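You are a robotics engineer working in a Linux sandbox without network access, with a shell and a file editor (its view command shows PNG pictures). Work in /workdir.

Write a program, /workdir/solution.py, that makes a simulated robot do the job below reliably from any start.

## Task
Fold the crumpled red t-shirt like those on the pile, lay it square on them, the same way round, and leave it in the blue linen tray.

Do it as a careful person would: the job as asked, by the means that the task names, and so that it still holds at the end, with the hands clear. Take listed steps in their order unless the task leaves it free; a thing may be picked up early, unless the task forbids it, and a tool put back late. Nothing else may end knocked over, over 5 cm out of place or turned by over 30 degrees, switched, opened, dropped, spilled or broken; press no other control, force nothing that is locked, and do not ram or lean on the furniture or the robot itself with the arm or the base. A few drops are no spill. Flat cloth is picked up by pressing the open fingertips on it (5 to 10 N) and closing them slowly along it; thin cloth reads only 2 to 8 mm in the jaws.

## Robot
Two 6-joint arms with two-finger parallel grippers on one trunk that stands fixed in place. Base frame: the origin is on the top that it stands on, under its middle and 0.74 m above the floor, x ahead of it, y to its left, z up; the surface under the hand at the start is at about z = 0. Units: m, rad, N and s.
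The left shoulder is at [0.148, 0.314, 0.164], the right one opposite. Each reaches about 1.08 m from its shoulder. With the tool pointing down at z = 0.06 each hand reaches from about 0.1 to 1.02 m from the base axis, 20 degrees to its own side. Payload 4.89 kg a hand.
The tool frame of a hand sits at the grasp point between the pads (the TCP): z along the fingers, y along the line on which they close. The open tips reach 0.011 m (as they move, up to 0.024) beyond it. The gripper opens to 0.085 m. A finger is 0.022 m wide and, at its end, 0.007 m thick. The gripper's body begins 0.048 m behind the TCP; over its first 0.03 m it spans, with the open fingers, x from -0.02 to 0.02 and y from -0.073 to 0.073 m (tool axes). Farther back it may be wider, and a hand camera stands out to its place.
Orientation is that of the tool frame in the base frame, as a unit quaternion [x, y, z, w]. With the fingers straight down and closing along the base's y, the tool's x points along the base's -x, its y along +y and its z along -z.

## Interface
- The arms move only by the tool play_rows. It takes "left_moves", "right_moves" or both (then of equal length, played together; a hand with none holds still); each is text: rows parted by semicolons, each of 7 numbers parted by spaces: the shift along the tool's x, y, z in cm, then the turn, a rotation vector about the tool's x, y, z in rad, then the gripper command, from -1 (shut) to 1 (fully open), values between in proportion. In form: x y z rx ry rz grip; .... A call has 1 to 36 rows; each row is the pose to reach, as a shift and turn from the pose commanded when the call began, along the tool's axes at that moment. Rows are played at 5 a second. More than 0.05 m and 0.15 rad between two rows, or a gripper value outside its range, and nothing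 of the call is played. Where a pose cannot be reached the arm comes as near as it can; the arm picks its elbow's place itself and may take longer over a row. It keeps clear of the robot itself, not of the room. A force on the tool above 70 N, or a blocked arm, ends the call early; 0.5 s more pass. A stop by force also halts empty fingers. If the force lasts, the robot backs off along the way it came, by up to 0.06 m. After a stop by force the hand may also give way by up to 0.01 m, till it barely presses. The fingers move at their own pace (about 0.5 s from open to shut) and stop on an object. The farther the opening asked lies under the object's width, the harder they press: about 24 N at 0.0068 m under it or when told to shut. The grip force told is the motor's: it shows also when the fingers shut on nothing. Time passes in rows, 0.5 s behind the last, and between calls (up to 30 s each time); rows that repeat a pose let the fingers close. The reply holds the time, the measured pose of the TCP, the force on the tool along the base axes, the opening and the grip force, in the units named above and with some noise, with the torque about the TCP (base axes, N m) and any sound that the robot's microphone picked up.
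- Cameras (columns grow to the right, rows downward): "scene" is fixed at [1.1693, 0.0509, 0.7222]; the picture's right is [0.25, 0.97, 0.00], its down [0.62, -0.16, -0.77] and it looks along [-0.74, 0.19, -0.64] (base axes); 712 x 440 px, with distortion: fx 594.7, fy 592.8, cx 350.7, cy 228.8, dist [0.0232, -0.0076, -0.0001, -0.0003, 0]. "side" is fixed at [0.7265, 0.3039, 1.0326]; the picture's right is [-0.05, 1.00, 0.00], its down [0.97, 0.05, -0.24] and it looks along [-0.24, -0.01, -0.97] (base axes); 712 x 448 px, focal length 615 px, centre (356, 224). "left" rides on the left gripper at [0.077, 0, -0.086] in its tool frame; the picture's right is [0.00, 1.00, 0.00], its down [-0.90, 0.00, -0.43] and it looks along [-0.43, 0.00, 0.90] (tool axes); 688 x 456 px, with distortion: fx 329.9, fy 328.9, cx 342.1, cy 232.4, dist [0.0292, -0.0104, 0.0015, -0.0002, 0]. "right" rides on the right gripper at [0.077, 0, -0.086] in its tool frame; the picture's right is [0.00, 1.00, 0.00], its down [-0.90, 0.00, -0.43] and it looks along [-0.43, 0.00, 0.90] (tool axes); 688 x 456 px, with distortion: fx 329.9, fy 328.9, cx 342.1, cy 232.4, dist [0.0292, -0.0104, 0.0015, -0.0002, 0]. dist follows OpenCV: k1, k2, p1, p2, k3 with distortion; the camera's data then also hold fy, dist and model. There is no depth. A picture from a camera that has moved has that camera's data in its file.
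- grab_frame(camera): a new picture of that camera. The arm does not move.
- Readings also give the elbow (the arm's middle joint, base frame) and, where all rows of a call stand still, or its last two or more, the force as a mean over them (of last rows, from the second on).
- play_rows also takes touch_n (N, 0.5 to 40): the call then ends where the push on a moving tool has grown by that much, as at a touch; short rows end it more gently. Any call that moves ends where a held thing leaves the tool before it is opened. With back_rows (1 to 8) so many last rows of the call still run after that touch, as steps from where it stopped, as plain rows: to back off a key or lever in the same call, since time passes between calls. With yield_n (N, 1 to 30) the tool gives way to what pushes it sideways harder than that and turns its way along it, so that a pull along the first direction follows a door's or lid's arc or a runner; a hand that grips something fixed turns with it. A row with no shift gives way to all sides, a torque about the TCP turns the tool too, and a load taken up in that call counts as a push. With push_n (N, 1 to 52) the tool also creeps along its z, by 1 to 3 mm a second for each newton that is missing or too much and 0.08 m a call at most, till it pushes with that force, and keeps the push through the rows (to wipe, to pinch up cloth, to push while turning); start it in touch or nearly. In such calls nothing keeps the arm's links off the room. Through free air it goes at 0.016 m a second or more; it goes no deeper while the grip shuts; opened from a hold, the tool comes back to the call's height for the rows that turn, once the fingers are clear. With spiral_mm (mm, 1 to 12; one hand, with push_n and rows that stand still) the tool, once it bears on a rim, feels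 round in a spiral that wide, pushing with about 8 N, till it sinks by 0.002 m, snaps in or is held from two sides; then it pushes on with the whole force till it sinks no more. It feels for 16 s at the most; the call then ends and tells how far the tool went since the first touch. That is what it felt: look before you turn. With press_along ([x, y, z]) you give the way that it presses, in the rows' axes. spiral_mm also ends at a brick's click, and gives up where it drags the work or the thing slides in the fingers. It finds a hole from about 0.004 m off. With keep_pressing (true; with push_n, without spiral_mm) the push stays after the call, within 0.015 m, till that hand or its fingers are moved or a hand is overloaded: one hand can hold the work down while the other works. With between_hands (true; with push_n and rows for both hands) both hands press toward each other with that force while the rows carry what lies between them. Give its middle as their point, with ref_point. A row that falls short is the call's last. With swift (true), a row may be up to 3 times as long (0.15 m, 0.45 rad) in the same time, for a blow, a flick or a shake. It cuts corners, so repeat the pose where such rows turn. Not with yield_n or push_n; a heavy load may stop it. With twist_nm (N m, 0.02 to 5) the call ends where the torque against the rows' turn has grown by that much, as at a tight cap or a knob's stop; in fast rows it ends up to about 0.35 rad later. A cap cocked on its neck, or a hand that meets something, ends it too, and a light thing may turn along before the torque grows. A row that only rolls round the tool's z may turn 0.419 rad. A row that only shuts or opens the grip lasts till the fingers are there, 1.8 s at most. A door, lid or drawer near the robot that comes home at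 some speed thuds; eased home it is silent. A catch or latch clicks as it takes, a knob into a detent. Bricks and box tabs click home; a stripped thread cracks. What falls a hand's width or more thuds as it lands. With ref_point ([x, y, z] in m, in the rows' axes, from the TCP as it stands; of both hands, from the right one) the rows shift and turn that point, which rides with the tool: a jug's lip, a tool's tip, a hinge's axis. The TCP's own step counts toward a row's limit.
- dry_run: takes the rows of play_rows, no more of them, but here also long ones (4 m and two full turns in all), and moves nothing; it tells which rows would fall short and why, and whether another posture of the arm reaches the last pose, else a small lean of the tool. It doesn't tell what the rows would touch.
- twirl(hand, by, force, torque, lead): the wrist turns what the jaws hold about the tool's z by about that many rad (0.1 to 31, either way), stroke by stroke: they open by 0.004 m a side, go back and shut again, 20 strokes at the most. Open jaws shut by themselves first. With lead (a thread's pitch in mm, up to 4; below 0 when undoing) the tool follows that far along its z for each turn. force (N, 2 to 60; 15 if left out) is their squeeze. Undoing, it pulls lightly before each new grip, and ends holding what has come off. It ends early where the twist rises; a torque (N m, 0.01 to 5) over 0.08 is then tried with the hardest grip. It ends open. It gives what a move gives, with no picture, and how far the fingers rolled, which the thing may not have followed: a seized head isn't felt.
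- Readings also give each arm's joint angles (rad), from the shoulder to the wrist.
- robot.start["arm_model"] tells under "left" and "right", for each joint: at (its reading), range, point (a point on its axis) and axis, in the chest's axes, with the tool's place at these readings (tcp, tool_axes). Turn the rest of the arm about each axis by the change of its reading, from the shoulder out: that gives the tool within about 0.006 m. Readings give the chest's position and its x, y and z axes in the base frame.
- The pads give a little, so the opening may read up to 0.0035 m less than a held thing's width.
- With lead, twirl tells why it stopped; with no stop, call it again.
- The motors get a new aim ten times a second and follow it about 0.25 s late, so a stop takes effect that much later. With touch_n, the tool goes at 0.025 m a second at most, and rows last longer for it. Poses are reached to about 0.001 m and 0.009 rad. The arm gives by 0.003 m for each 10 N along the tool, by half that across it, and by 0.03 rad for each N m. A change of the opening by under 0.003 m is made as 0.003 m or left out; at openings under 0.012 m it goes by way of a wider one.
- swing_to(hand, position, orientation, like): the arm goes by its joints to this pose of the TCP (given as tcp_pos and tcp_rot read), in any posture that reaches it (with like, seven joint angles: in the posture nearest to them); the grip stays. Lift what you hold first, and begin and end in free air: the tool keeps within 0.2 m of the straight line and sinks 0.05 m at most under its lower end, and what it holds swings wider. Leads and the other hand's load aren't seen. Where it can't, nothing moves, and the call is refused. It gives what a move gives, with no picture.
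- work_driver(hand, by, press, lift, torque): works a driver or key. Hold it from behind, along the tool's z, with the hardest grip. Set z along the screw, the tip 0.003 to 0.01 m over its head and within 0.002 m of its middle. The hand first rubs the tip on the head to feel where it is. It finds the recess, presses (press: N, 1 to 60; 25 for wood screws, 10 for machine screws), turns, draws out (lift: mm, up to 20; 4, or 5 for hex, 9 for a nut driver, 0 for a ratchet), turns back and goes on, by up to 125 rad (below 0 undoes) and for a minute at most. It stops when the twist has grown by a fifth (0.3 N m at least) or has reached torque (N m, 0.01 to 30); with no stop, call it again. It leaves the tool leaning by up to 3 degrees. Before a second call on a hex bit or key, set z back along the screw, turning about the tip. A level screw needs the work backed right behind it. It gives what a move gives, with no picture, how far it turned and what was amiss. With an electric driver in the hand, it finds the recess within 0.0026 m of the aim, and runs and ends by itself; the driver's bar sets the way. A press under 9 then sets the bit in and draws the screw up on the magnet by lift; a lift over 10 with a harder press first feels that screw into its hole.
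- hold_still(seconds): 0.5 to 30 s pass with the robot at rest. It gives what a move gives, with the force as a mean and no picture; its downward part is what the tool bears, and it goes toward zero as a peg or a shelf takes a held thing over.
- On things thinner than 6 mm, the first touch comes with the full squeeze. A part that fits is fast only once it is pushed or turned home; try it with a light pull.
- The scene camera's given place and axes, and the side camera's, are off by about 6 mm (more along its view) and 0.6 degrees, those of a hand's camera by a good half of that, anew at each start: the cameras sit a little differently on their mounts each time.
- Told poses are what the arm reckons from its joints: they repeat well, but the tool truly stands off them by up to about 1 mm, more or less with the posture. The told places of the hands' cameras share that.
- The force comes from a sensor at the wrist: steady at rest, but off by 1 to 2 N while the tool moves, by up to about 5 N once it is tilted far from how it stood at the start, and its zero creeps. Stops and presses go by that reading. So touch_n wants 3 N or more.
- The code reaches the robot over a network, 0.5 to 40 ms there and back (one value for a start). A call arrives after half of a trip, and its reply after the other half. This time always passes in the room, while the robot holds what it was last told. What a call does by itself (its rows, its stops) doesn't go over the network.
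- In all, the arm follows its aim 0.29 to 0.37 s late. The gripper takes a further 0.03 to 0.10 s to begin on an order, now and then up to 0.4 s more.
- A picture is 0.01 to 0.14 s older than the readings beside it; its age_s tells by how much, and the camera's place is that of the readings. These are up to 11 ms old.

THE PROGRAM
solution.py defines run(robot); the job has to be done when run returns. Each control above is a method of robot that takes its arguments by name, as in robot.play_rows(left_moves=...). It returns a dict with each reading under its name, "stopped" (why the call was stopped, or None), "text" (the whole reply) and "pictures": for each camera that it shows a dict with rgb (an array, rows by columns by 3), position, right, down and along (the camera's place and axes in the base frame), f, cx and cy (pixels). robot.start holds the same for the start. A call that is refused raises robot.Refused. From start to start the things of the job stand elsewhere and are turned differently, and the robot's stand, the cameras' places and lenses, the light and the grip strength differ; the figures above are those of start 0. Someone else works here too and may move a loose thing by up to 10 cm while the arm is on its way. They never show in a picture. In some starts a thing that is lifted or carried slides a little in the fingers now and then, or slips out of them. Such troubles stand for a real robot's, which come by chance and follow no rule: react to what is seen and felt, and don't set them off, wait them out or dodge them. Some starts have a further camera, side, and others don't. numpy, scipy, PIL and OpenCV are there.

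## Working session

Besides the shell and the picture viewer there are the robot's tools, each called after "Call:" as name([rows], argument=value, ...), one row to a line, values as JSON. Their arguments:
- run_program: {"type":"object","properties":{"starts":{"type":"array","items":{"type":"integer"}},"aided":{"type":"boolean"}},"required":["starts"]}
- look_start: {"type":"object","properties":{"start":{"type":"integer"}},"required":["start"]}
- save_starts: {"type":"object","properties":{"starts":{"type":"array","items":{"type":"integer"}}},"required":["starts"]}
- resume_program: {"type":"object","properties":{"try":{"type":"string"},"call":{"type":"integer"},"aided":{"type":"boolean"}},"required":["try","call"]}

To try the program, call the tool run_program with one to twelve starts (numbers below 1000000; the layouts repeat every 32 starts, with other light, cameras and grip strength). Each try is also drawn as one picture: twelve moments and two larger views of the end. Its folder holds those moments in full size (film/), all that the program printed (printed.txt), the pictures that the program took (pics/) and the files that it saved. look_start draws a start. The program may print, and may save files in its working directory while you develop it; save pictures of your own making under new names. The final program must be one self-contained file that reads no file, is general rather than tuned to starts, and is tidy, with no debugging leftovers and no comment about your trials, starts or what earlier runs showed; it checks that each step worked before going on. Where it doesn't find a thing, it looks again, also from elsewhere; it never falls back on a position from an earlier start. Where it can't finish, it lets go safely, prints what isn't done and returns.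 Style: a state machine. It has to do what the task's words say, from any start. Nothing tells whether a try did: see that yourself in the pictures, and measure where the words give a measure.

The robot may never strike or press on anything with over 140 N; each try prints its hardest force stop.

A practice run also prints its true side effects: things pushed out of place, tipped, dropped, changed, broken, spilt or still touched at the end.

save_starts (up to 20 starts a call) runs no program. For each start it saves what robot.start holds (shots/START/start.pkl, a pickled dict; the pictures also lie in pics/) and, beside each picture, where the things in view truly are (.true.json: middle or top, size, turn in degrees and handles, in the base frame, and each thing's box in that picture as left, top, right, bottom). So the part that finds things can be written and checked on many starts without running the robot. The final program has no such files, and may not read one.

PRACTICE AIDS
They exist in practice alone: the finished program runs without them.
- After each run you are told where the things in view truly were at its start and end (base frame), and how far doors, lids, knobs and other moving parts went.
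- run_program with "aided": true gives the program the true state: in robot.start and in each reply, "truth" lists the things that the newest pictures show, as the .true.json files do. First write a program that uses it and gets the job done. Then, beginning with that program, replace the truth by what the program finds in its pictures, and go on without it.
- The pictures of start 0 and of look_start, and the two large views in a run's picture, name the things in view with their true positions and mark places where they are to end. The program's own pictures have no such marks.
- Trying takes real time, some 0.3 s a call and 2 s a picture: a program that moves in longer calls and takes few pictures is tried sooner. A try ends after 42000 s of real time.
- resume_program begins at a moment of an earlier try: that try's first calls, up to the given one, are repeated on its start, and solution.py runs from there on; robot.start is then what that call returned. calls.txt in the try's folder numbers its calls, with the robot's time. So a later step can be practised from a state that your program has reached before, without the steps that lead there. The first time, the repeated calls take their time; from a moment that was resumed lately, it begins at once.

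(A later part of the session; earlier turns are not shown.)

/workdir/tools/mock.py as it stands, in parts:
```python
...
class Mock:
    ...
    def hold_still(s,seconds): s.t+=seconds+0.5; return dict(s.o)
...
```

View /workdir/view/o.jpg

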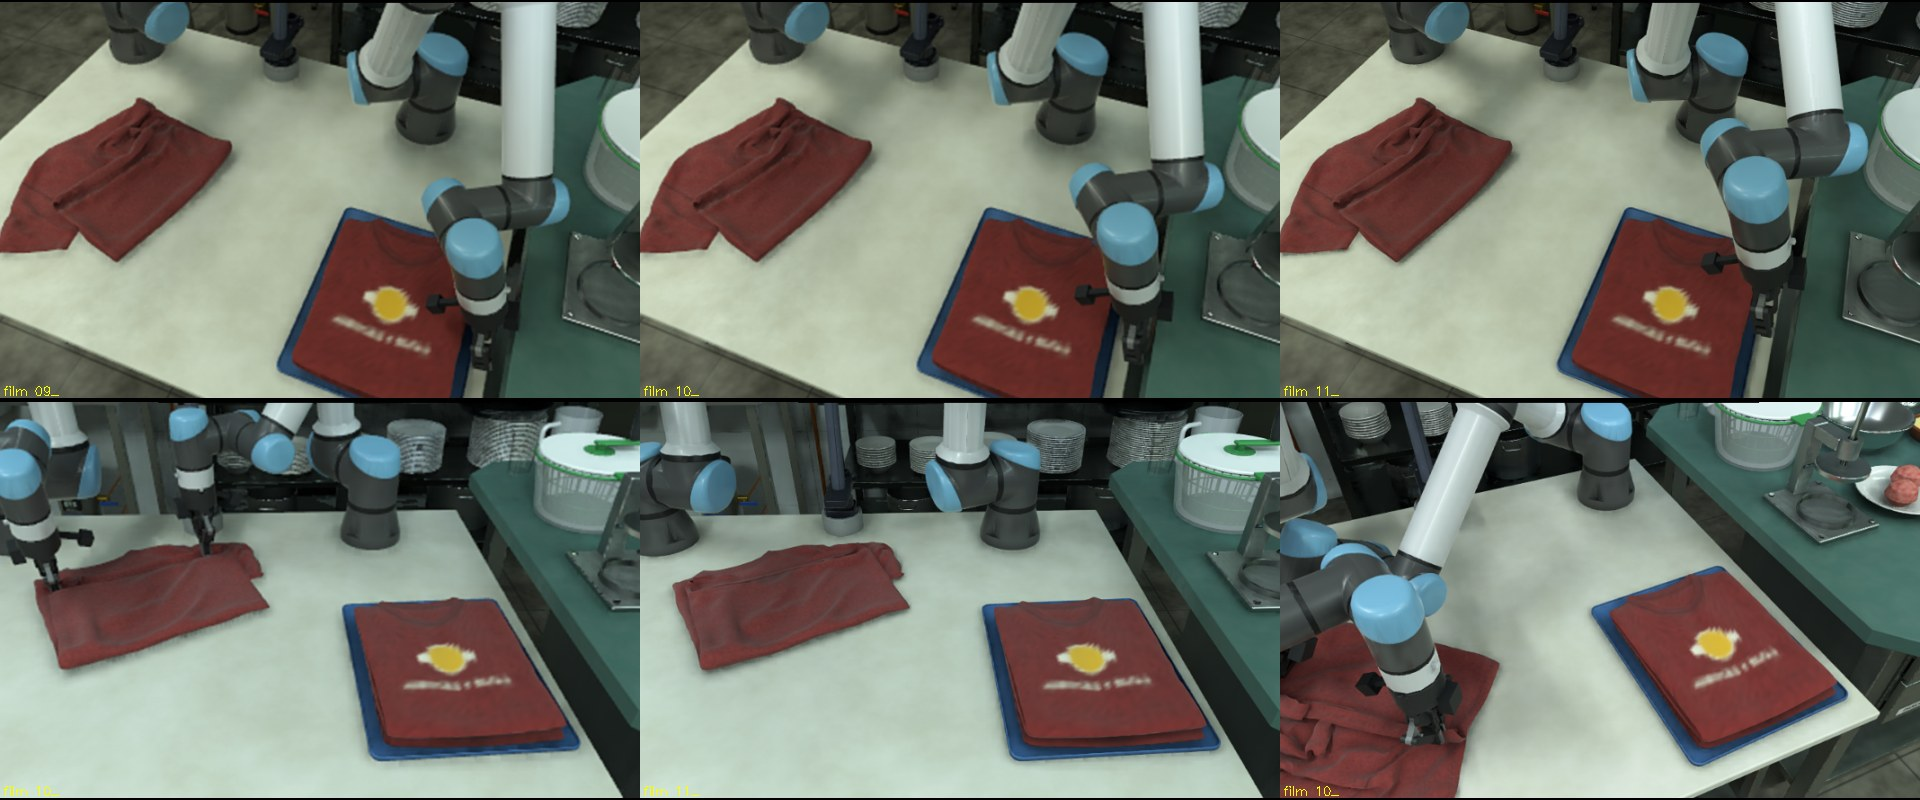

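```bash
cd /workdir; cat exp/e3.py; ls runs/005_start0 runs/005_start2 runs/005_start17 runs/004_start8; cat exp/e2.py | tail -22; sed -n 1,60p sim/cloth.py
```

```text
V={1:('sleeve',0),3:('sleeve',1),8:('sleeve',2),13:('sleeve',3),
   17:('collar',-0.03,1),18:('collar',0.03,1),25:('collar',-0.03,-1),26:('collar',0.03,-1),
   0:('hem',0),2:('hem',1),7:('collar',0.0,-1),12:('two',0)}
def top(b):
    b.yaw={h:0.0 for h in H}
    b.go('view',dict(left=[0.35,0.5,0.4],right=([0.50,-0.08,0.62],down(0,-0.3,0)) if 0 else ([0.42,-0.1,0.6],down()),g=1)); b.look('right','scene','side')
def lay2(b,w,yc=-0.08):
    L=lambda x,z,ww=w,**k:dict(right=[x,yc-ww/2,z],left=[x,yc+ww/2,z],dir=0,**k)
    b.go('lift',L(0.55,0.45,min(w,0.5)),L(0.6,0.82,w-0.06),L(0.6,0.82,v=0.03))
    b.look('scene','left')
    b.go('lay',L(0.88,0.72,v=0.08),L(0.8,0.45),L(0.55,0.2,v=0.07),L(0.27,0.035,v=0.06))
    b.release('left','right'); top(b)
def run(robot):
    b=Bot(robot); T=shirt(robot.start); n=np.array(T['neck']); c=np.array(T['centre'])
    v=V[variant(robot,V)]; print('variant',v,time.strftime('%H:%M:%S'))
    u=(n-c); u[2]=0; u/=np.linalg.norm(u); w=np.array([-u[1],u[0],0])
    b.go('clear',dict(left=[0.35,0.5,0.4]))
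    if v[0]=='sleeve':
        p=np.array(T['own_corners'][3]); b.pinch(right=p)
        b.go('lift',dict(right=[p[0],p[1],0.3]),dict(right=[0.5,0.0,0.9]))
        if v[1]<2:
            b.go('lay',dict(right=[0.5,0.25,0.82],v=0.07),dict(right=[0.5,0.1,0.45]),dict(right=[0.5,-0.42,0.1],v=0.08)) if v[1]==0 else \
            b.go('lay',dict(right=[0.8,0.1,0.75],v=0.07),dict(right=[0.65,0.0,0.45]),dict(right=[0.35,-0.42,0.1],v=0.08))
            b.look('scene','side','left')
            b.pinch(left=b.T['own_corners'][2])
        else:
            b.go('hang',dict(right=[0.5,-0.05,1.0])); robot.hold_still(seconds=0.5); b.look('scene')
            q=np.array(b.T['own_corners'][2]); d=q-BASE['left']; a=math.atan2(d[1],d[0]); f=np.array([math.cos(a),math.sin(a),0])
            R=down(a,1.2,a); q[2]+=0.02
            b.go('reach',dict(left=(q-0.2*f,R),g=0.5 if v[1]==2 else 0.0)); b.look('left','scene')
            q=np.array(b.T['own_corners'][2]); q[2]+=0.015
            b.go('take',dict(left=(q,R),v=0.06),dict(left=(q+0.002*f,R),g=-1,n=3,v=0.04)); b.look('left','scene')
        lay2(b,0.68)
    elif v[0]=='collar':
        p=n+0.008*u+v[1]*w; b.yaw['right']=-0.3 if v[1]==0 else 0.0
        b.pinch(right=p,g=-0.3,z=0.023)
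        b.go('lift',dict(right=[p[0],p[1],0.3]),dict(right=[0.5,-0.08,0.85]))
        for cp in ([0.5,0.35,0.7],):
            b.go('view',dict(left=aim([0.5,-0.08,0.55],cp),g=1)); b.look('left')
        b.go('clear',dict(left=[0.4,0.5,0.4]))
        if v[2]>0: b.go('lay',dict(right=[0.82,-0.08,0.72],v=0.08),dict(right=[0.6,-0.08,0.4]),dict(right=[0.2,-0.08,0.035],v=0.07))
        else: b.go('lay',dict(right=[0.25,-0.12,0.72],v=0.08),dict(right=[0.4,-0.1,0.4]),dict(right=[0.8,-0.08,0.035],v=0.07))
        b.release('right'); top(b)
    elif v[0]=='hem':
        p=np.array(T['own_corners'][0]); b.pinch(right=p)
        b.go('lift',dict(right=[p[0],p[1],0.3]),dict(right=[0.5,0.0,0.9]))
        b.go('lay',dict(right=[0.5,0.25,0.82],v=0.07),dict(right=[0.5,0.1,0.45]),dict(right=[0.5,-0.45,0.1],v=0.08))
        b.look('scene','side','left')
        b.pinch(left=b.T['own_corners'][1 if v[1]==0 else 2])
        lay2(b,0.47 if v[1]==0 else 0.76)
    else:
        p=n+0.008*u; b.yaw={'left':-PI/2,'right':PI/2}
        a=math.atan2(w[1],w[0])
        RL,RR=down(a,0.4,a),down(a+PI,0.4,a+PI)
        pl,pr=p-0.03*w,p+0.03*w
        at=lambda z,**k:dict(left=([pl[0],pl[1],z],RL),right=([pr[0],pr[1],z],RR),**k)
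        b.go('down',at(0.14,g=-0.2),at(0.04,v=0.06),at(0.026,v=0.01)); b.look('left','right','scene')
        b.go('pinch',at(0.023,v=0.01),at(0.026,g=-1,n=4,v=0.01),at(0.027,v=0.01))
        lay2(b,0.22)
runs/004_start8:
calls.txt
film.png
printed.txt
solution.py

runs/005_start0:
calls.txt
film.png
printed.txt
solution.py

runs/005_start17:
calls.txt
film.png
printed.txt
solution.py

runs/005_start2:
calls.txt
film.png
printed.txt
solution.py
        b.look('scene','side')
        path(b,'lay',step=0.08,swift=True,right=[[0.85,-0.08,0.72],[0.6,-0.08,0.4],[0.22,-0.08,0.04]],tail=[-1,0,0])
        top(b)
        T=shirt(b.seen); a,d=sorted(T['own_corners'][2:],key=lambda q:q[1])
        path(b,'clear',step=0.12,swift=True,right=[[0.35,-0.25,0.25]])
        pinch(b,right=a,left=d)
        path(b,'lift',step=0.08,swift=True,right=[[0.45,-0.3,0.4],[0.6,-0.42,0.8]],left=[[0.45,0.15,0.4],[0.6,0.26,0.8]],dirs={'left':0,'right':0})
        b.look('scene','side')
        path(b,'lay',step=0.08,swift=True,right=[[0.88,-0.42,0.7],[0.6,-0.42,0.3],[0.25,-0.42,0.05]],left=[[0.88,0.26,0.7],[0.6,0.26,0.3],[0.25,0.26,0.05]],dirs={'left':0,'right':0},tail=[-1,0,0])
        path(b,'clear',step=0.12,swift=True,right=[[0.3,-0.3,0.4]],left=[[0.35,0.45,0.4]])
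        top(b)
    elif v==1:
        p=np.array(T['own_corners'][0])
        pinch(b,right=p)
        path(b,'lift',step=0.09,swift=True,right=[[p[0],p[1],0.3],[0.5,-0.08,1.0]])
        b.look('scene','side')
    else:
        p=np.array(T['own_corners'][3])
        pinch(b,right=p)
        path(b,'lift',step=0.09,swift=True,right=[[p[0],p[1],0.3],[0.5,-0.08,1.0]])
        b.look('scene','side')
    print('ended',time.strftime('%H:%M:%S'))
import numpy as np, cv2
from scipy.spatial import Delaunay
import jit
HALF=[(0.233,0),(0.24,0.406),(0.292,0.387),(0.375,0.503),(0.208,0.603),(0.075,0.65),(0.03,0.632)]
OUT=np.array(HALF+[(-x,y) for x,y in HALF[::-1]])
def mesh(h=0.023):
    B=[]; key=[]
    for a,b in zip(OUT,np.roll(OUT,-1,0)):
        n=max(1,round(np.linalg.norm(b-a)/h)); key.append(len(B)); B+=[a+(b-a)*k/n for k in range(n)]
    c=(OUT*1000).astype(np.float32); ins=lambda p:cv2.pointPolygonTest(c,(float(p[0]*1000),float(p[1]*1000)),True)/1000
    rg=np.random.default_rng(0); I=[]
    for j,y in enumerate(np.arange(h*0.866,0.7,h*0.866)):
        for x in np.arange(-20,20)*h+(j%2)*h/2:
            if ins((x,y))>0.5*h: I.append(np.array([x,y])+rg.normal(0,h*0.07,2))
    U=np.array(B+I); t=Delaunay(U).simplices
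    cr=lambda t:(U[t[:,1],0]-U[t[:,0],0])*(U[t[:,2],1]-U[t[:,0],1])-(U[t[:,1],1]-U[t[:,0],1])*(U[t[:,2],0]-U[t[:,0],0])
    t=t[[ins(U[k].mean(0))>0.002 for k in t]]; f=cr(t)<0; t[f]=t[f][:,::-1]
    return U,t,key,len(B)
UV,tri,KEY,NBND=mesh(); N=len(UV); NT=len(tri)
ed={}
for t in tri:
    for k in range(3): ed.setdefault(tuple(sorted((t[k],t[(k+1)%3]))),[]).append(t[(k+2)%3])
el=list(ed); np.random.default_rng(1).shuffle(el); el=[tuple(e) for e in el]
f4=lambda *s:np.zeros(s,'f4'); i4=lambda *s:np.zeros(s,'i4')
TR=tri.astype('i4').copy(); E=np.array(el,'i4'); NE=len(E); EL=np.linalg.norm(UV[E[:,0]]-UV[E[:,1]],axis=1).astype('f4')
BI=np.array([[*e,*ed[e]] for e in el if len(ed[e])==2],'i4'); NB=len(BI); BK=f4(NB,4)
for k,q in enumerate(BI):
    w=np.linalg.svd(np.c_[UV[q],np.ones(4)].T)[2][-1]; BK[k]=w/np.linalg.norm(w)
U4=f4(N,4); U4[:,:2]=UV
X=f4(N,4); D=f4(N,4); V=f4(N,4); W=np.ones(N,'f4'); XR=f4(N,4); NRM=f4(N,4)
PIN=-np.ones(N,'i4'); PT=f4(N,4); PV=f4(N,4); FH=f4(3,4); NOC=i4(N)
MC=60000; CAND=i4(MC,5); ACT=i4(MC,4); AW=f4(MC,4); AN=f4(MC,4); CNT=i4(4)
BOX=f4(8,4,4); CYL=f4(4,4); PAR=f4(16)
GS=4096; HEAD=i4(GS); NXT=i4(NE+NT); CEN=f4(NE+NT,4); TMP=f4(4,4)
DT=1/3000; TH=0.005; MARG=0.009; CELL=0.045
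PAR[:7]=[0.55,0.5,1.0,2.5,1500,0.003,0.002]   # mu table, mu cloth, drag, normal drag, bending, bend damping
IW,IH=712,456; ZB=f4(IH,IW); ID=i4(IH,IW); BA=f4(IH,IW,4); RT=f4(20000,3,4)
SRC='''
def hsh(x:i,y:i,z:i)->i:
    return (x*73+y*619+z*1931)&4095
def ptri(p:v,a:v,b:v,c:v)->v:
    ab=b-a; ac=c-a; ap=p-a; d1=dot(ab,ap); d2=dot(ac,ap); aa=dot(ab,ab); bb=dot(ac,ac); m=dot(ab,ac)
    if d1<=0 and d2<=0: return vec(1,0,0)
    d3=d1-aa; d4=d2-m
    if d3>=0 and d4<=d3: return vec(0,1,0)
    vc=d1*d4-d3*d2
    if vc<=0 and d1>=0 and d3<=0: return vec(1-d1/aa,d1/aa,0)
    d5=d1-m; d6=d2-bb
    if d6>=0 and d5<=d6: return vec(0,0,1)
    vb=d5*d2-d1*d6
    if vb<=0 and d2>=0 and d6<=0: return vec(1-d2/bb,0,d2/bb)
    va=d3*d6-d5*d4
    if va<=0 and d4>=d3 and d5>=d6:
        w=(d4-d3)/(d4-d3+d5-d6+1e-20); return vec(0,1-w,w)
    s=1/(va+vb+vc+1e-30)
    return vec(va*s,vb*s,vc*s)
def pseg(a:v,b:v,c:v,d:v)->v:
    u=b-a; w=d-c; r=a-c; A=dot(u,u); B=dot(u,w); Cc=dot(w,w); e=dot(u,r); f=dot(w,r); den=A*Cc-B*B
    s=min(1.0,max(0.0,(B*f-e*Cc)/(den+1e-14))); t=min(1.0,max(0.0,(B*s+f)/Cc)); s=min(1.0,max(0.0,(B*t-e)/A))
    return vec(1-s,s,t-1,-t)
```

View /workdir/runs/005_start0/film.png

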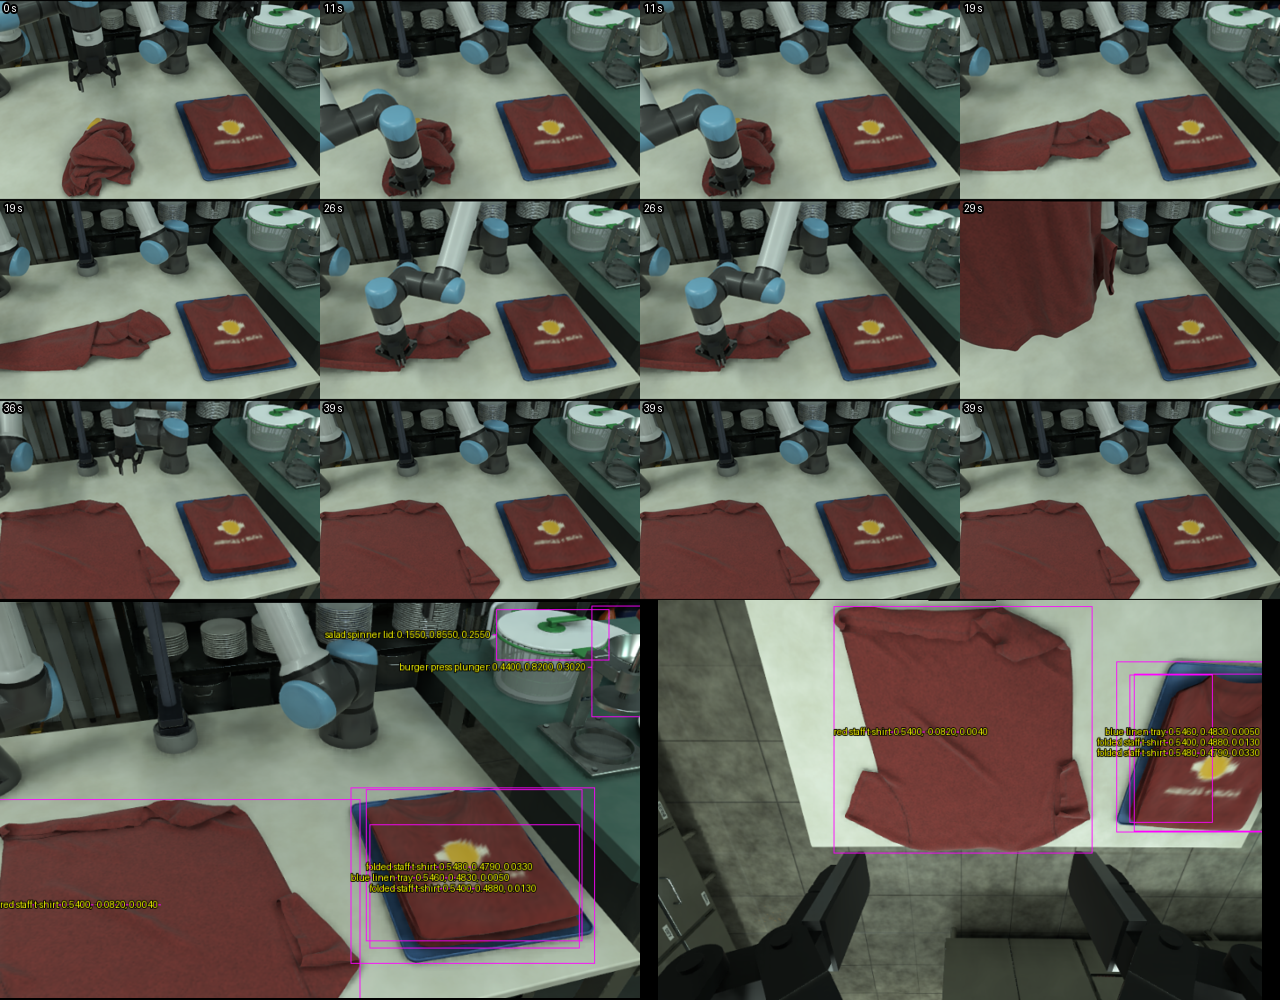

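```bash
cd /workdir; cat sim/world.py sim/go.py sim/many.sh; sed -n 60,140p sim/cloth.py | cut -c1-170 | tail -42
```

```text
"""Stand-in for the robot and the room, on the quick cloth model."""
import sys, os, json, pickle, math, glob, time, numpy as np, cv2
from scipy.spatial.transform import Rotation as Rot, Slerp
import cloth as C
from cloth import X,V,W,PIN,PT,NOC,UV,tri,K,BOX,CNT,CYL,FH
ns={}; exec(open('/workdir/exp/base.py').read(),ns); arm,apart,tipf=ns['arm'],ns['apart'],ns['tip']
H=('left','right'); CAM=np.array([[0,1,0],[-0.9027,0,-0.4303],[-0.4303,0,0.9027]]).T
RED=(150,72,74)
def texture(front):
    t=np.zeros((700,760,3),np.uint8); t[:]=RED; P=lambda x,y:(int(380+x*1000),int(y*1000))
    if front:
        cv2.rectangle(t,P(-.055,.455),P(.055,.475),(215,220,205),-1); cv2.circle(t,P(0,.465),38,(215,220,205),-1); cv2.circle(t,P(0,.465),32,(215,190,75),-1)
        for x in np.arange(-.092,.09,.0125): cv2.rectangle(t,P(x,.394),P(x+.007,.41),(200,190,180),-1)
        cv2.ellipse(t,P(0,.65),(73,90),0,180,360,(125,60,62),3)
    for s in(-1,1): cv2.line(t,P(s*.242,.412),P(s*.2,.618),(115,62,64),2)
    return t
TEX=[texture(0),texture(1)]
def boxtris(c,ax,h,n=1):
    out=[]; g=np.linspace(-1,1,n+1)
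    for a in range(3):
        b,d=(a+1)%3,(a+2)%3
        for s in(-1,1):
            p=lambda i,j:c+ax[a]*h[a]*s+ax[b]*h[b]*g[i]+ax[d]*h[d]*g[j]
            for i in range(n):
                for j in range(n): out+=[[p(i,j),p(i+1,j),p(i+1,j+1)],[p(i,j),p(i+1,j+1),p(i,j+1)]]
    return np.array(out)
def axes(a): return np.array([[math.cos(a),math.sin(a),0],[-math.sin(a),math.cos(a),0],[0,0,1]])
class World:
    class Refused(Exception): pass
    def __init__(s,st,out=None,slip=0.0):
        s.rg=rg=np.random.default_rng(st); s.st=st; s.out=out; s.slip=slip; s.notes=[]; s.frames=[]; s.t=0.0; s.npic=0; s.asleep=0
        base=pickle.load(open(f'/workdir/shots/{st%32}/start.pkl','rb'))
        th=sum([json.load(open(g))['things'] for g in glob.glob(f'/workdir/shots/{st%32}/pics/*.true.json')],[])
        p=max([x for x in th if x['name']=='folded staff t-shirt'],key=lambda x:x['centre'][2]); heap=[x for x in th if x['name']=='red staff t-shirt'][0]['centre']
        s.pile=np.array(p['centre'][:2]+[0.]); s.pa=axes(math.radians(p['yaw']-90)); A=s.ta=axes(-math.pi/4 if p['yaw']<70 else 0.)
        u,w,_=A@s.pile; far=u+rg.uniform(0.215,0.27); far=max(far,0.79) if p['yaw']>70 else far; left=w+rg.uniform(0.175,0.19)
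        s.boxes=[(A[0]*(far-0.465)+A[1]*(left-0.59)+[0,0,-0.02],A,np.array([0.465,0.59,0.02]),(222,230,220),14),(s.pile+[0,0,0.0045],s.pa,np.array([0.195,0.16,0.0045]),(85,120,170),3),
                 (s.pile+s.pa[0]*0.015+[0,0,0.025],s.pa,np.array([0.171,0.143,0.018]),RED,3),(np.array([0,0,-0.84]),np.eye(3),np.array([3,3,0.1]),(130,135,128),16),
                 (A[0]*(far-0.275-0.6)+A[1]*(left+0.35)+[0,0,0.1],A,np.array([0.6,0.35,0.02]),(100,140,130),8)]
        for k,(c,ax,h,_,_) in enumerate(s.boxes): BOX[k,0,:3]=c; BOX[k,1:3,:3]=ax[:2]; BOX[k,3,:3]=h
        CNT[3]=len(s.boxes); CYL[:3]=[[0.06,0.42,0.24,0.075],[0.06,-0.42,0.24,0.075],[0,0,0.3,0.035]]
        T=[boxtris(c,ax,h,n) for c,ax,h,_,n in s.boxes]; s.col=np.vstack([np.tile(b[3],(len(t),1)) for b,t in zip(s.boxes,T)]); s.static=np.vstack(T)
        o=np.array([[-.143,.303],[.143,.303],[.143,.64],[.073,.675],[0,.66],[-.073,.675],[-.143,.64]]); s.puv=np.array([[[0,.45],o[k],o[(k+1)%7]] for k in range(7)])
        s.ptri=s.pile+(0.489-s.puv[...,1:])*s.pa[0]+s.puv[...,:1]*s.pa[1]+[0,0,0.0435]
        s.cams={k:{a:b for a,b in v.items() if a!='rgb'}|{'shape':v['rgb'].shape[:2]} for k,v in base['pictures'].items()}
        s.err={k:(rg.normal(0,0.002 if k in H else 0.0035,3),Rot.from_rotvec(rg.normal(0,0.0035 if k in H else 0.006,3))) for k in s.cams}
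        s.gain=rg.uniform(0.7,1.1)*rg.uniform(0.94,1.06,3)
        s.p={h:np.array(base[h+'_tcp_pos'],float) for h in H}; s.R={h:Rot.from_quat(base[h+'_tcp_rot']) for h in H}
        s.gap={h:0.085 for h in H}; s.g={h:1.0 for h in H}; s.hold={h:None for h in H}; s.F={h:np.zeros(3) for h in H}; s.base=base; s.home=s.pile.copy()
        s.crumple(heap); s.start=dict(base,**s.reply(None)); s.start['pictures']={c:s.picture(c) for c in s.cams}
    def crumple(s,at):
        f=f'/workdir/sim/heaps/{s.st}.npy'; rg=s.rg; PIN[:]=-1; W[:]=1; NOC[:]=0; V[:]=0; C.XR[:]=9
        if os.path.exists(f): X[:]=np.load(f); return
        rg=np.random.default_rng(s.st+999); a=rg.uniform(0,6.28); q=(UV-[0,0.34])@axes(a)[:2,:2]; n=CNT[3]; keep=BOX[0].copy(); BOX[0,3,:2]=5; CNT[3]=1; cy=CYL.copy(); CYL[:]=9
        X[:,0]=0.5+0.03*np.sin(q[:,0]*14+a); X[:,1]=q[:,0]*0.95; X[:,2]=q[:,1]+0.5; i=np.argmin(np.linalg.norm(q-[rg.uniform(-.15,.15),rg.uniform(.1,.3)],axis=1)); PIN[i]=2; W[i]=0; PT[i]=X[i]
        d=C.PAR[2]; C.PAR[2]=5
        for k in range(120): K['step'](10)
        for k in range(400):
            PT[i,2]-=0.004; PT[i,:2]+=0.002*np.array([math.cos(k*0.06+a),math.sin(k*0.05)]); K['step'](10)
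            if PT[i,2]<0.13: break
        PIN[:]=-1; W[:]=1
        for k in range(100): K['step'](10)
        X[:,:2]+=np.array(at[:2])-(X[:,:2].min(0)+X[:,:2].max(0))/2; C.PAR[2]=d; CNT[3]=n; BOX[0]=keep; CYL[:]=cy; V[:]=0
        for k in range(60): K['step'](10)
        os.makedirs('/workdir/sim/heaps',exist_ok=True); np.save(f,X)
    def note(s,m):
        if not s.notes or s.notes[-1][1][:14]!=m[:14]: s.notes.append((round(s.t,1),m))
    def render(s,pos,M,f,cx,cy,shape,own=None):
        if getattr(s,'dirty',0): s.static=np.vstack([boxtris(c,ax,h,n) for c,ax,h,_,n in s.boxes]); s.dirty=False
        h,w=shape; parts=[X[tri,:3],s.ptri,s.static]; col=[np.tile(RED,(len(tri)+7,1)),s.col]
        ang=np.linspace(0,2*math.pi,9); ring=np.cos(ang)[:,None]*M[:,0]+np.sin(ang)[:,None]*M[:,1]
        for k in (H if own!='none' else ()):
            S=arm(k,s.p[k],s.R[k])[0][:-3]; S=S[:-9] if own==k else S
            T=np.array([[[q[:3],q[:3]+ring[j]*q[3],q[:3]+ring[j+1]*q[3]] for j in range(8)] for q in S]).reshape(-1,3,3); parts.append(T); col.append(np.tile((150,155,155),(len(T),1)))
            A=s.R[k].as_matrix().T; tp=tipf(s.gap[k]/0.0425-1)
            for sg in(-1,1):
                for c,hh in(([0,sg*(s.gap[k]/2+0.0035),tp-0.019],[0.011,0.0035,0.019]),([0,sg*(s.gap[k]/2+0.012),tp-0.045],[0.012,0.009,0.02])):
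                    parts.append(boxtris(s.p[k]+np.array(c)@A,A,hh)); col.append(np.tile((35,36,36),(12,1)))
        parts.append(boxtris(np.array([-0.03,0,0.4]),np.eye(3),[0.015,0.015,0.4],3)); col.append(np.tile((60,65,80),(108,1)))
        T=np.vstack(parts); col=np.vstack(col).astype('f4'); q=(T-pos)@M; z=np.where(q[...,2]>0.012,1/np.maximum(q[...,2],1e-6),-1); n=len(T)
        C.RT[:n,:,0]=np.clip(q[...,0]*z*f+cx,-1e5,1e5); C.RT[:n,:,1]=np.clip(q[...,1]*z*f+cy,-1e5,1e5); C.RT[:n,:,2]=z; C.ZB[:]=0; C.ID[:]=n-1; K['raster'](n,w,h)
        I=C.ID[:h,:w]; B=C.BA[:h,:w,:3]; N=np.cross(T[:,1]-T[:,0],T[:,2]-T[:,0]); N/=np.linalg.norm(N,axis=1)[:,None]+1e-12; face=(N*(pos-T[:,0])).sum(1)>0; N[~face]*=-1
        im=col[I]; m=I<len(tri)+7; uv=(np.vstack([UV[tri],s.puv])[I[m]]*B[m][...,None]).sum(1); face[len(tri):]=True
        r,c=np.clip((uv[:,1]*1000).astype(int),0,699),np.clip((uv[:,0]*1000+380).astype(int),0,759)
        im[m]=np.where(face[I[m]][:,None],TEX[1][r,c],TEX[0][r,c]); im*=(0.68+0.32*N@[0.2,0.15,0.97])[I][...,None]
        d=1/np.maximum(C.ZB[:h,:w],0.2); im*=(1-np.clip((d-cv2.GaussianBlur(d,(0,0),3))*40,0,0.3))[...,None]
        return im
    def picture(s,c):
        k=dict(s.cams[c]); shape=k.pop('shape')
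        if c in H: M=s.R[c].as_matrix()@CAM; pos=s.p[c]+s.R[c].apply([0.077,0,-0.086])
        else: M=np.array([k['right'],k['down'],k['along']]).T; pos=np.array(k['position'])
        k.update(position=pos.tolist(),right=M[:,0].tolist(),down=M[:,1].tolist(),along=M[:,2].tolist(),fy=k['f'],dist=np.zeros(5))
        e,r=s.err[c]; im=s.render(pos+M@e,M@r.as_matrix(),k['f'],k['cx'],k['cy'],shape,c)
        k['rgb']=np.clip(cv2.GaussianBlur(im*s.gain,(0,0),0.7)+s.rg.normal(0,2,im.shape),0,255).astype(np.uint8); return k
    def film(s,tag=''):
        if s.out is None: return
        t=np.array([0.45,0.08,0.15]); pos=t+s.ta[0]*1.1+s.ta[1]*-0.55+[0,0,1.0]; al=(t-pos)/np.linalg.norm(t-pos); rt=np.cross(al,[0,0,1]); rt/=np.linalg.norm(rt)
        im=s.render(pos,np.stack([rt,np.cross(al,rt),al],1),400,175,135,(250,350)).clip(0,255).astype(np.uint8)
        cv2.putText(im,f'{s.t:.1f} {tag}',(3,12),0,0.42,(255,255,0),1); s.frames.append(im)
    def top(s,c=None,f=560):
        c=np.array([0.45,0.08,0]) if c is None else c
        im=s.render(c+[0,0,1.6],np.array([[0,-1,0],[-1,0,0],[0,0,-1.]]).T,f,175,125,(250,350),'none').clip(0,255).astype(np.uint8)
        return im
    def grab_frame(s,camera):
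        if camera not in s.cams: raise s.Refused('no such camera')
        s.npic+=1; return {'pictures':{camera:s.picture(camera)},'stopped':None}
    def reply(s,stop,text=''):
        o={'stopped':stop,'text':text,'clock':round(s.t,1),'pictures':{}}
        for h in H:
            o[h+'_tcp_pos']=s.p[h].round(4).tolist(); o[h+'_tcp_rot']=s.R[h].as_quat().round(4).tolist(); o[h+'_force']=(s.F[h]+s.rg.normal(0,0.4,3)).round(1).tolist(); o[h+'_finger_gap']=round(s.gap[h],4)
        return o
    def ground(s,p):
        for c,ax,h,_,_ in s.boxes[2::-1]:
            if (np.abs(ax[:2]@(p-c))<h[:2]).all(): return c[2]+h[2]
        return -0.74
    def drop(s,h):
        m=PIN==H.index(h); PIN[m]=-1; W[m]=1; s.hold[h]=None; s.free=s.t
    def shove(s):
        for h in H:
            tp=tipf(s.gap[h]/0.0425-1); t=s.p[h]+s.R[h].apply([0,0,tp])
            if t[2]<0.009 and s.gap[h]>0.07:
                q=s.pa[:2]@(t-s.pile); e=np.array([0.206,0.171])-np.abs(q)
                if (e>0).all():
                    a=e.argmin(); d=-np.sign(q[a])*e[a]*s.pa[a]
                    if e[a]>0.012: s.note('HIT tray from above'); continue
                    on=(np.abs((X[:,:3]-s.pile)@s.pa[:2].T)<[0.2,0.165]).all(1)&(X[:,2]>0.008)
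                    if on.mean()>0.7: on[:]=True
                    X[on,:3]+=d; s.pile=s.pile+d; s.ptri=s.ptri+d; s.dirty=True
                    for k in(1,2): s.boxes[k]=(s.boxes[k][0]+d,*s.boxes[k][1:]); BOX[k,0,:3]+=d
    def tick(s,ms=20):
        s.t+=ms/1000; lost=False; s.shove()
        for k,h in enumerate(H):
            want=(s.g[h]+1)*0.0425; old=s.gap[h]; s.gap[h]=float(np.clip(want,old-0.17*ms/1000,old+0.17*ms/1000)); tp=tipf(s.gap[h]/0.0425-1); M=s.R[h].as_matrix()
            if s.hold[h] is None and s.gap[h]<old-1e-5 and want<0.004 and old>0.012:
                q=(X[:,:3]-s.p[h])@M; m=np.flatnonzero((np.abs(q[:,0])<0.017)&(np.abs(q[:,1])<old/2+0.006)&(q[:,2]>-0.03)&(q[:,2]<tp+0.009)&(PIN<0))
                if len(m):
                    a=q[m].copy(); b=a.copy(); b[:,1]*=0.08; b[:,2]=np.minimum(a[:,2]+0.024-tp,0.024)-np.clip(old/2-np.abs(a[:,1]),0,1)*0.9-0.002
                    s.hold[h]=(m,a,b,old); PIN[m]=k; W[m]=0
            if s.hold[h] is not None:
                m,a,b,g0=s.hold[h]; s.gap[h]=max(s.gap[h],0.003)
                if s.gap[h]>old+1e-5 and s.gap[h]>0.012: s.drop(h)
                elif np.linalg.norm(s.F[h])>25 and s.p[h][2]>0.1 or (s.p[h][2]>0.15 and s.rg.random()<s.slip*ms/1000): s.drop(h); lost=True; s.note(f'slip {h} {np.linalg.norm(s.F[h]):.0f} N')
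                else:
                    f=min(1,(g0-s.gap[h])/(g0-0.003)); PT[m,:3]=(a+(b-a)*f)@M.T+s.p[h]; PT[m,2]=np.maximum(PT[m,2],s.ground(s.p[h])+0.002)
        P=X[PIN>=0,:3]; NOC[:]=0
        if len(P): NOC[:]=np.linalg.norm(X[:,None,:3]-P[None],axis=2).min(1)<0.012
        moving=len(P) and np.abs(PT[PIN>=0]-X[PIN>=0]).max()>2e-5
        s.asleep=0 if moving or np.sort(np.abs(V).max(1))[-8]>0.012 or getattr(s,'free',0)>s.t-0.3 else s.asleep+1
        if s.asleep<10:
            FH[:]=0; K['step'](ms); s.busy=getattr(s,'busy',0)+ms/1000
            for k,h in enumerate(H): s.F[h]+=0.3*(-FH[k,:3]*(0.16/C.N)/C.DT/(ms/1000)*-1-s.F[h])
        return lost
    def check(s,h,p,R):
        S,sl,q=arm(h,p,R)
        if sl<0 or abs(q['q6'])>3.05 or q['q3']>2.86 or q['s5']<0.17 or q['r']<0.15: s.note(f"unreach {h} {np.round(p,2)} {sl:.3f} "+' '.join(f'{a}={b:.2f}' for a,b in q.items()))
        body=S[S[:,3]>0.029][8:]
        for i,(c,ax,hh,_,_) in enumerate(s.boxes):
            d=(np.linalg.norm(np.maximum(np.abs((body[:,:3]-c)@ax.T)-hh,0),axis=1)-body[:,3]).min()
            if d<0: s.note(f'HIT box{i} {h} {d:.3f} at {np.round(p,2)}')
        d=np.hypot(S[:,0]+0.1*S[:,2],S[:,1])-S[:,3]-0.03
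        if d.min()<0: s.note(f'HIT mast {h} {d.min():.3f}')
        t=p+R.apply([0,0,0.022])
        if t[2]<s.ground(t)-0.008 and s.g[h]<0.9: s.note(f'HIT tips {h} {t[2]-s.ground(t):.3f}')
        return S
    def hold_still(s,seconds):
        for k in range(int(seconds/0.02)): s.tick()
        return s.reply(None)
    def play_rows(s,left_moves=None,right_moves=None,swift=False,touch_n=None,push_n=None,**kw):
        path={}
        if push_n:
            for h,m in zip(H,(left_moves,right_moves)):
                if m: z=s.R[h].apply([0,0,1]); t=s.p[h]+0.022*z; s.p[h]=s.p[h]+z*(s.ground(t)+0.001-t[2])/z[2]
        for h,m in zip(H,(left_moves,right_moves)):
            if not m: continue
            r=np.array([[float(x) for x in l.split()] for l in m.split(';')]); P=np.vstack([s.p[h],s.p[h]+s.R[h].apply(r[:,:3]/100)]); R=s.R[h]*Rot.from_rotvec(np.vstack([[0,0,0],r[:,3:6]])); f=3 if swift else 1
            if len(r)>36 or np.linalg.norm(np.diff(P,axis=0),axis=1).max()>0.05*f or (R[:-1].inv()*R[1:]).magnitude().max()>0.15*f or np.abs(r[:,6]).max()>1: raise s.Refused('rows')
            path[h]=(P,R,r[:,6]); n=len(r)
        for k in range(1,n+1):
            d=apart(*[s.check(h,*((path[h][0][k],path[h][1][k]) if h in path else (s.p[h],s.R[h]))) for h in H])
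            if d<0: s.note(f'HIT arms {d:.3f}')
        dur=np.full(n,0.2)
        if touch_n: dur=np.maximum(dur,np.max([np.linalg.norm(np.diff(P,axis=0),axis=1) for P,_,_ in path.values()],0)/0.025)
        ts=np.r_[0,np.cumsum(dur)]; sl={h:Slerp(ts,path[h][1]) for h in path}; end=ts[-1]; t=0; stop=None; F0={h:s.F[h].copy() for h in H}; kern=np.linspace(0.1,0.46,10)
        while t<end+0.5:
            t+=0.02; tt=np.clip(t-kern,0,end)
            for h,(P,R,g) in path.items():
                s.p[h]=np.array([np.interp(tt,ts,P[:,j]).mean() for j in range(3)]); s.R[h]=sl[h](tt.mean().clip(0,ts[-1]))
                s.g[h]=g[min(n-1,max(0,int(np.searchsorted(ts,min(max(t-0.08,0),end)))-1))]
            if s.tick() and not stop: stop='the held thing left the tool'; end=min(end,t)
            if touch_n and not stop and any(np.linalg.norm(s.F[h]-F0[h])>touch_n for h in path): stop='touch'; end=min(end,t)
            if s.out and s.t-getattr(s,'shot',-9)>getattr(s,'every',2.0): s.shot=s.t; s.film(getattr(s,'tag',''))
        return s.reply(stop)
    def verdict(s):
        q=(X[:,:3]-s.pile)@s.pa.T; lo,hi=q.min(0),q.max(0); e=np.r_[-0.186-lo[0],hi[0]-0.186,-0.143-lo[1],hi[1]-0.143]*100
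        m=np.zeros((500,500),np.uint8)
        for t in (q[tri,:2]*500+250).round().astype('i4'): cv2.fillConvexPoly(m,t,1)
        fill=m.sum()/250000/np.prod((hi-lo)[:2]); neck=q[np.argmin(np.linalg.norm(UV-[0,0.632],axis=1))]
        d=np.argmin(np.linalg.norm(UV[tri].mean(1)-[0,0.465],axis=1)); up=np.cross(q[tri[d,1]]-q[tri[d,0]],q[tri[d,2]]-q[tri[d,0]])[2]>0
        ok=np.abs(e).max()<2.5 and abs(e[0]+e[1])<2.5 and abs(e[2]+e[3])<2.5 and fill>0.87 and up and neck[0]<-0.14 and abs(neck[1])<0.03 and hi[2]<0.1
        ok=ok and np.linalg.norm(s.pile-s.home)<0.05
        return ok,f"tray {np.linalg.norm(s.pile-s.home):.3f} edges(near far right left) {e.round(1)} fill {fill:.2f} neck {neck.round(3)} up {up} top {hi[2]:.3f}"
    def save(s,name,cols=5):
        f=s.frames+[np.zeros_like(s.frames[0])]*(-len(s.frames)%cols)
        cv2.imwrite(name,np.vstack([np.hstack(f[i:i+cols]) for i in range(0,len(f),cols)])[:,:,::-1],[1,85])
import sys,shutil,os,time; from world import *
st=int(sys.argv[1]); opt=eval('dict('+','.join(sys.argv[2:])+')'); d=f'/workdir/sim/out/{st}'; shutil.rmtree(d,ignore_errors=True); os.makedirs(d)
g={}; exec(compile(open('/workdir/devsol.py').read(),'/workdir/devsol.py','exec'),g); g['_Log'].dir=d; g['DEV'].update(opt)
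w=World(st,out=1,slip=opt.get('slip',0))
if opt.get('flat'):
    x,y,a,f=opt['flat']; q=np.c_[UV[:,1]-0.34,UV[:,0]*f]@axes(math.radians(a))[:2,:2]; X[:,:2]=q+[x,y]; X[:,2]=0.003; V[:]=0
w.every=opt.get('every',5); t=time.time(); g['run'](w)
w.frames.append(w.top(w.pile,800)); w.save(d+'/film.jpg',6)
print(st,f'{time.time()-t:.0f}s t={w.t:.0f}',w.verdict(),w.notes[:5]); print('  ',' '.join(l.split('STATE')[1].strip() if 'STATE' in l else '['+l.split('TROUBLE')[1].strip()+']' for l in open(d+'/log.txt') if 'STATE' in l or 'TROUBLE' in l))
#!/bin/sh
# many.sh "opts" starts...
cd /workdir/sim; o=$1; shift; export OMP_NUM_THREADS=1 OPENBLAS_NUM_THREADS=1
printf '%s\n' "$@" | xargs -P2 -I{} sh -c "python3 go.py {} $o > /tmp/o{} 2>&1"; for s in "$@"; do cut -c1-700 /tmp/o$s; done
    n=0
    for k in range(CNT[0]):
        a=CAND[k,0]; b=CAND[k,1]; c=CAND[k,2]; d=CAND[k,3]; m=CAND[k,4]
        if NOC[a]+NOC[b]+NOC[c]+NOC[d]: continue
        w=wts(m,X[a],X[b],X[c],X[d]); r=X[a]*w.x+X[b]*w.y+X[c]*w.z+X[d]*w.w; r2=dot(r,r)
        if m and (w.x<0.02 or w.y<0.02 or w.z>-0.02 or w.w>-0.02): continue
        if r2<(TH+0.0012)*(TH+0.0012) and r2>0.0000006:
            ACT[n,0]=a; ACT[n,1]=b; ACT[n,2]=c; ACT[n,3]=d; AW[n]=w; AN[n]=r/sqrt(r2); n+=1
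    CNT[1]=n
def touch(i:i,n:v,pen:f,mu:f):
    d=D[i]+n*min(pen,0.0004); t=d-n*dot(d,n); l=sqrt(dot(t,t))+1e-12
    D[i]=d-t*min(1.0,mu*pen/l)
def sub(ph:i):
    kb=PAR[4]*DT*DT; kd=PAR[4]*PAR[5]*DT*DT
    for i in range(N):
        v=V[i]; vn=dot(v,NRM[i]); v=v-(v*PAR[2]+NRM[i]*(vn*PAR[3]*(1+abs(vn))))*DT; D[i]=(v+vec(0,0,-9.81*DT))*DT
    if ph==0:
        for k in range(NB):
            a=BI[k,0]; b=BI[k,1]; c=BI[k,2]; d=BI[k,3]; w=BK[k]
            r=((X[a]*w.x+X[b]*w.y+X[c]*w.z+X[d]*w.w)*kb+(V[a]*w.x+V[b]*w.y+V[c]*w.z+V[d]*w.w)*(kd*3))*3
            D[a]-=r*w.x; D[b]-=r*w.y; D[c]-=r*w.z; D[d]-=r*w.w
    for i in range(N):
        if PIN[i]>=0: D[i]=PV[i]*DT
    for k in range(NE):
        a=E[k,0]; b=E[k,1]; r=(X[a]-X[b])+(D[a]-D[b]); l=sqrt(dot(r,r))+1e-9; s=l-EL[k]
        if s<0: s=s*PAR[6]
        r=r*(s/(l*(W[a]+W[b]+1e-3))); D[a]-=r*W[a]; D[b]+=r*W[b]
        if W[a]+W[b]==1:
            if W[a]==0: FH[PIN[a]]-=r
            else: FH[PIN[b]]+=r
    for k in range(CNT[1]):
        a=ACT[k,0]; b=ACT[k,1]; c=ACT[k,2]; d=ACT[k,3]; w=AW[k]; n=AN[k]
        dd=D[a]*w.x+D[b]*w.y+D[c]*w.z+D[d]*w.w; dn=dot(dd,n); gap=TH-dot(X[a]*w.x+X[b]*w.y+X[c]*w.z+X[d]*w.w,n)
        pen=min(gap,0.00001)-dn
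        if pen>0:
            t=dd-n*dn; l=sqrt(dot(t,t))+1e-12; r=(n*pen-t*min(1.0,PAR[1]*pen/l))/(dot(w,w)+w.w*w.w)
            D[a]+=r*(w.x*W[a]); D[b]+=r*(w.y*W[b]); D[c]+=r*(w.z*W[c]); D[d]+=r*(w.w*W[d])
    for i in range(N):
        if W[i]>0:
            p=X[i]+D[i]
            if p.z<0.14:
                for k in range(CNT[3]):
```

```bash
cd /workdir; cat > solution.py <<'E'
import time
def run(robot):
    print('began', time.strftime('%H:%M:%S'))
    robot.hold_still(seconds=2)
    time.sleep(5)
    print('ended', time.strftime('%H:%M:%S'))
E
```

```text
(no output)
```

Call:
resume_program(try="009_start12", call=1, aided=true)

```text
start 12: the program ran to its end; ended at 4 s after 1 calls; force stops 0; side effects: none; picture: runs/010_start12/film.png
truly, at the start (base frame, m): blue linen tray inside top [0.58, 0.483, 0.004], turned 90.0 degrees; red staff t-shirt middle [0.684, 0.105, 0.039], its own corners (two of the hem, then the upper outer ends) [[0.773, 0.007, 0.002], [0.716, 0.066, 0.002], [0.728, 0.159, 0.001], [0.697, -0.04, 0.001]], the middle of its top edge [0.582, 0.171, 0.002], 14% lying open; folded staff t-shirt middle [0.581, 0.479, 0.033], turned 91.0 degrees; burger press plunger middle [0.49, 0.82, 0.302], slid to -0.0 (shut 0.0, open 0.085); folded staff t-shirt middle [0.572, 0.483, 0.013], turned 89.0 degrees; blue linen tray middle [0.58, 0.483, 0.005], turned 90.0 degrees
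truly, at the end (base frame, m): blue linen tray inside top [0.58, 0.483, 0.004], turned 90.0 degrees; red staff t-shirt middle [0.684, 0.105, 0.039], its own corners (two of the hem, then the upper outer ends) [[0.773, 0.007, 0.002], [0.716, 0.066, 0.002], [0.728, 0.159, 0.001], [0.697, -0.04, 0.001]], the middle of its top edge [0.582, 0.171, 0.002], 14% lying open
truly, parts that move: burger press plunger slides from 0 (shut) to 85 (open) mm: -0 at the start, -0 to -0 on the way, -0 at the end
began 04:03:04
ended 04:03:21
```

Call:
resume_program(try="009_start3", call=1, aided=true)

```text
start 3: the program ran to its end; ended at 5 s after 1 calls; force stops 0; side effects: none; picture: runs/011_start3/film.png
truly, at the start (base frame, m): blue linen tray inside top [0.632, 0.531, 0.004], turned 93.0 degrees; red staff t-shirt middle [0.699, 0.075, 0.039], its own corners (two of the hem, then the upper outer ends) [[0.82, 0.021, 0.002], [0.744, 0.052, 0.002], [0.718, 0.142, 0.001], [0.768, -0.053, 0.001]], the middle of its top edge [0.58, 0.096, 0.002], 14% lying open; folded staff t-shirt middle [0.634, 0.528, 0.033], turned 93.0 degrees; folded staff t-shirt middle [0.627, 0.529, 0.013], turned 92.0 degrees; burger press plunger middle [0.49, 0.87, 0.302], slid to -0.0 (shut 0.0, open 0.085); blue linen tray middle [0.632, 0.531, 0.005], turned 93.0 degrees
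truly, at the end (base frame, m): blue linen tray inside top [0.632, 0.531, 0.004], turned 93.0 degrees; red staff t-shirt middle [0.699, 0.075, 0.039], its own corners (two of the hem, then the upper outer ends) [[0.82, 0.021, 0.002], [0.744, 0.052, 0.002], [0.718, 0.142, 0.001], [0.768, -0.053, 0.001]], the middle of its top edge [0.58, 0.096, 0.002], 14% lying open
truly, parts that move: burger press plunger slides from 0 (shut) to 85 (open) mm: -0 at the start, -0 to -0 on the way, -0 at the end
began 04:04:54
ended 04:05:10
```

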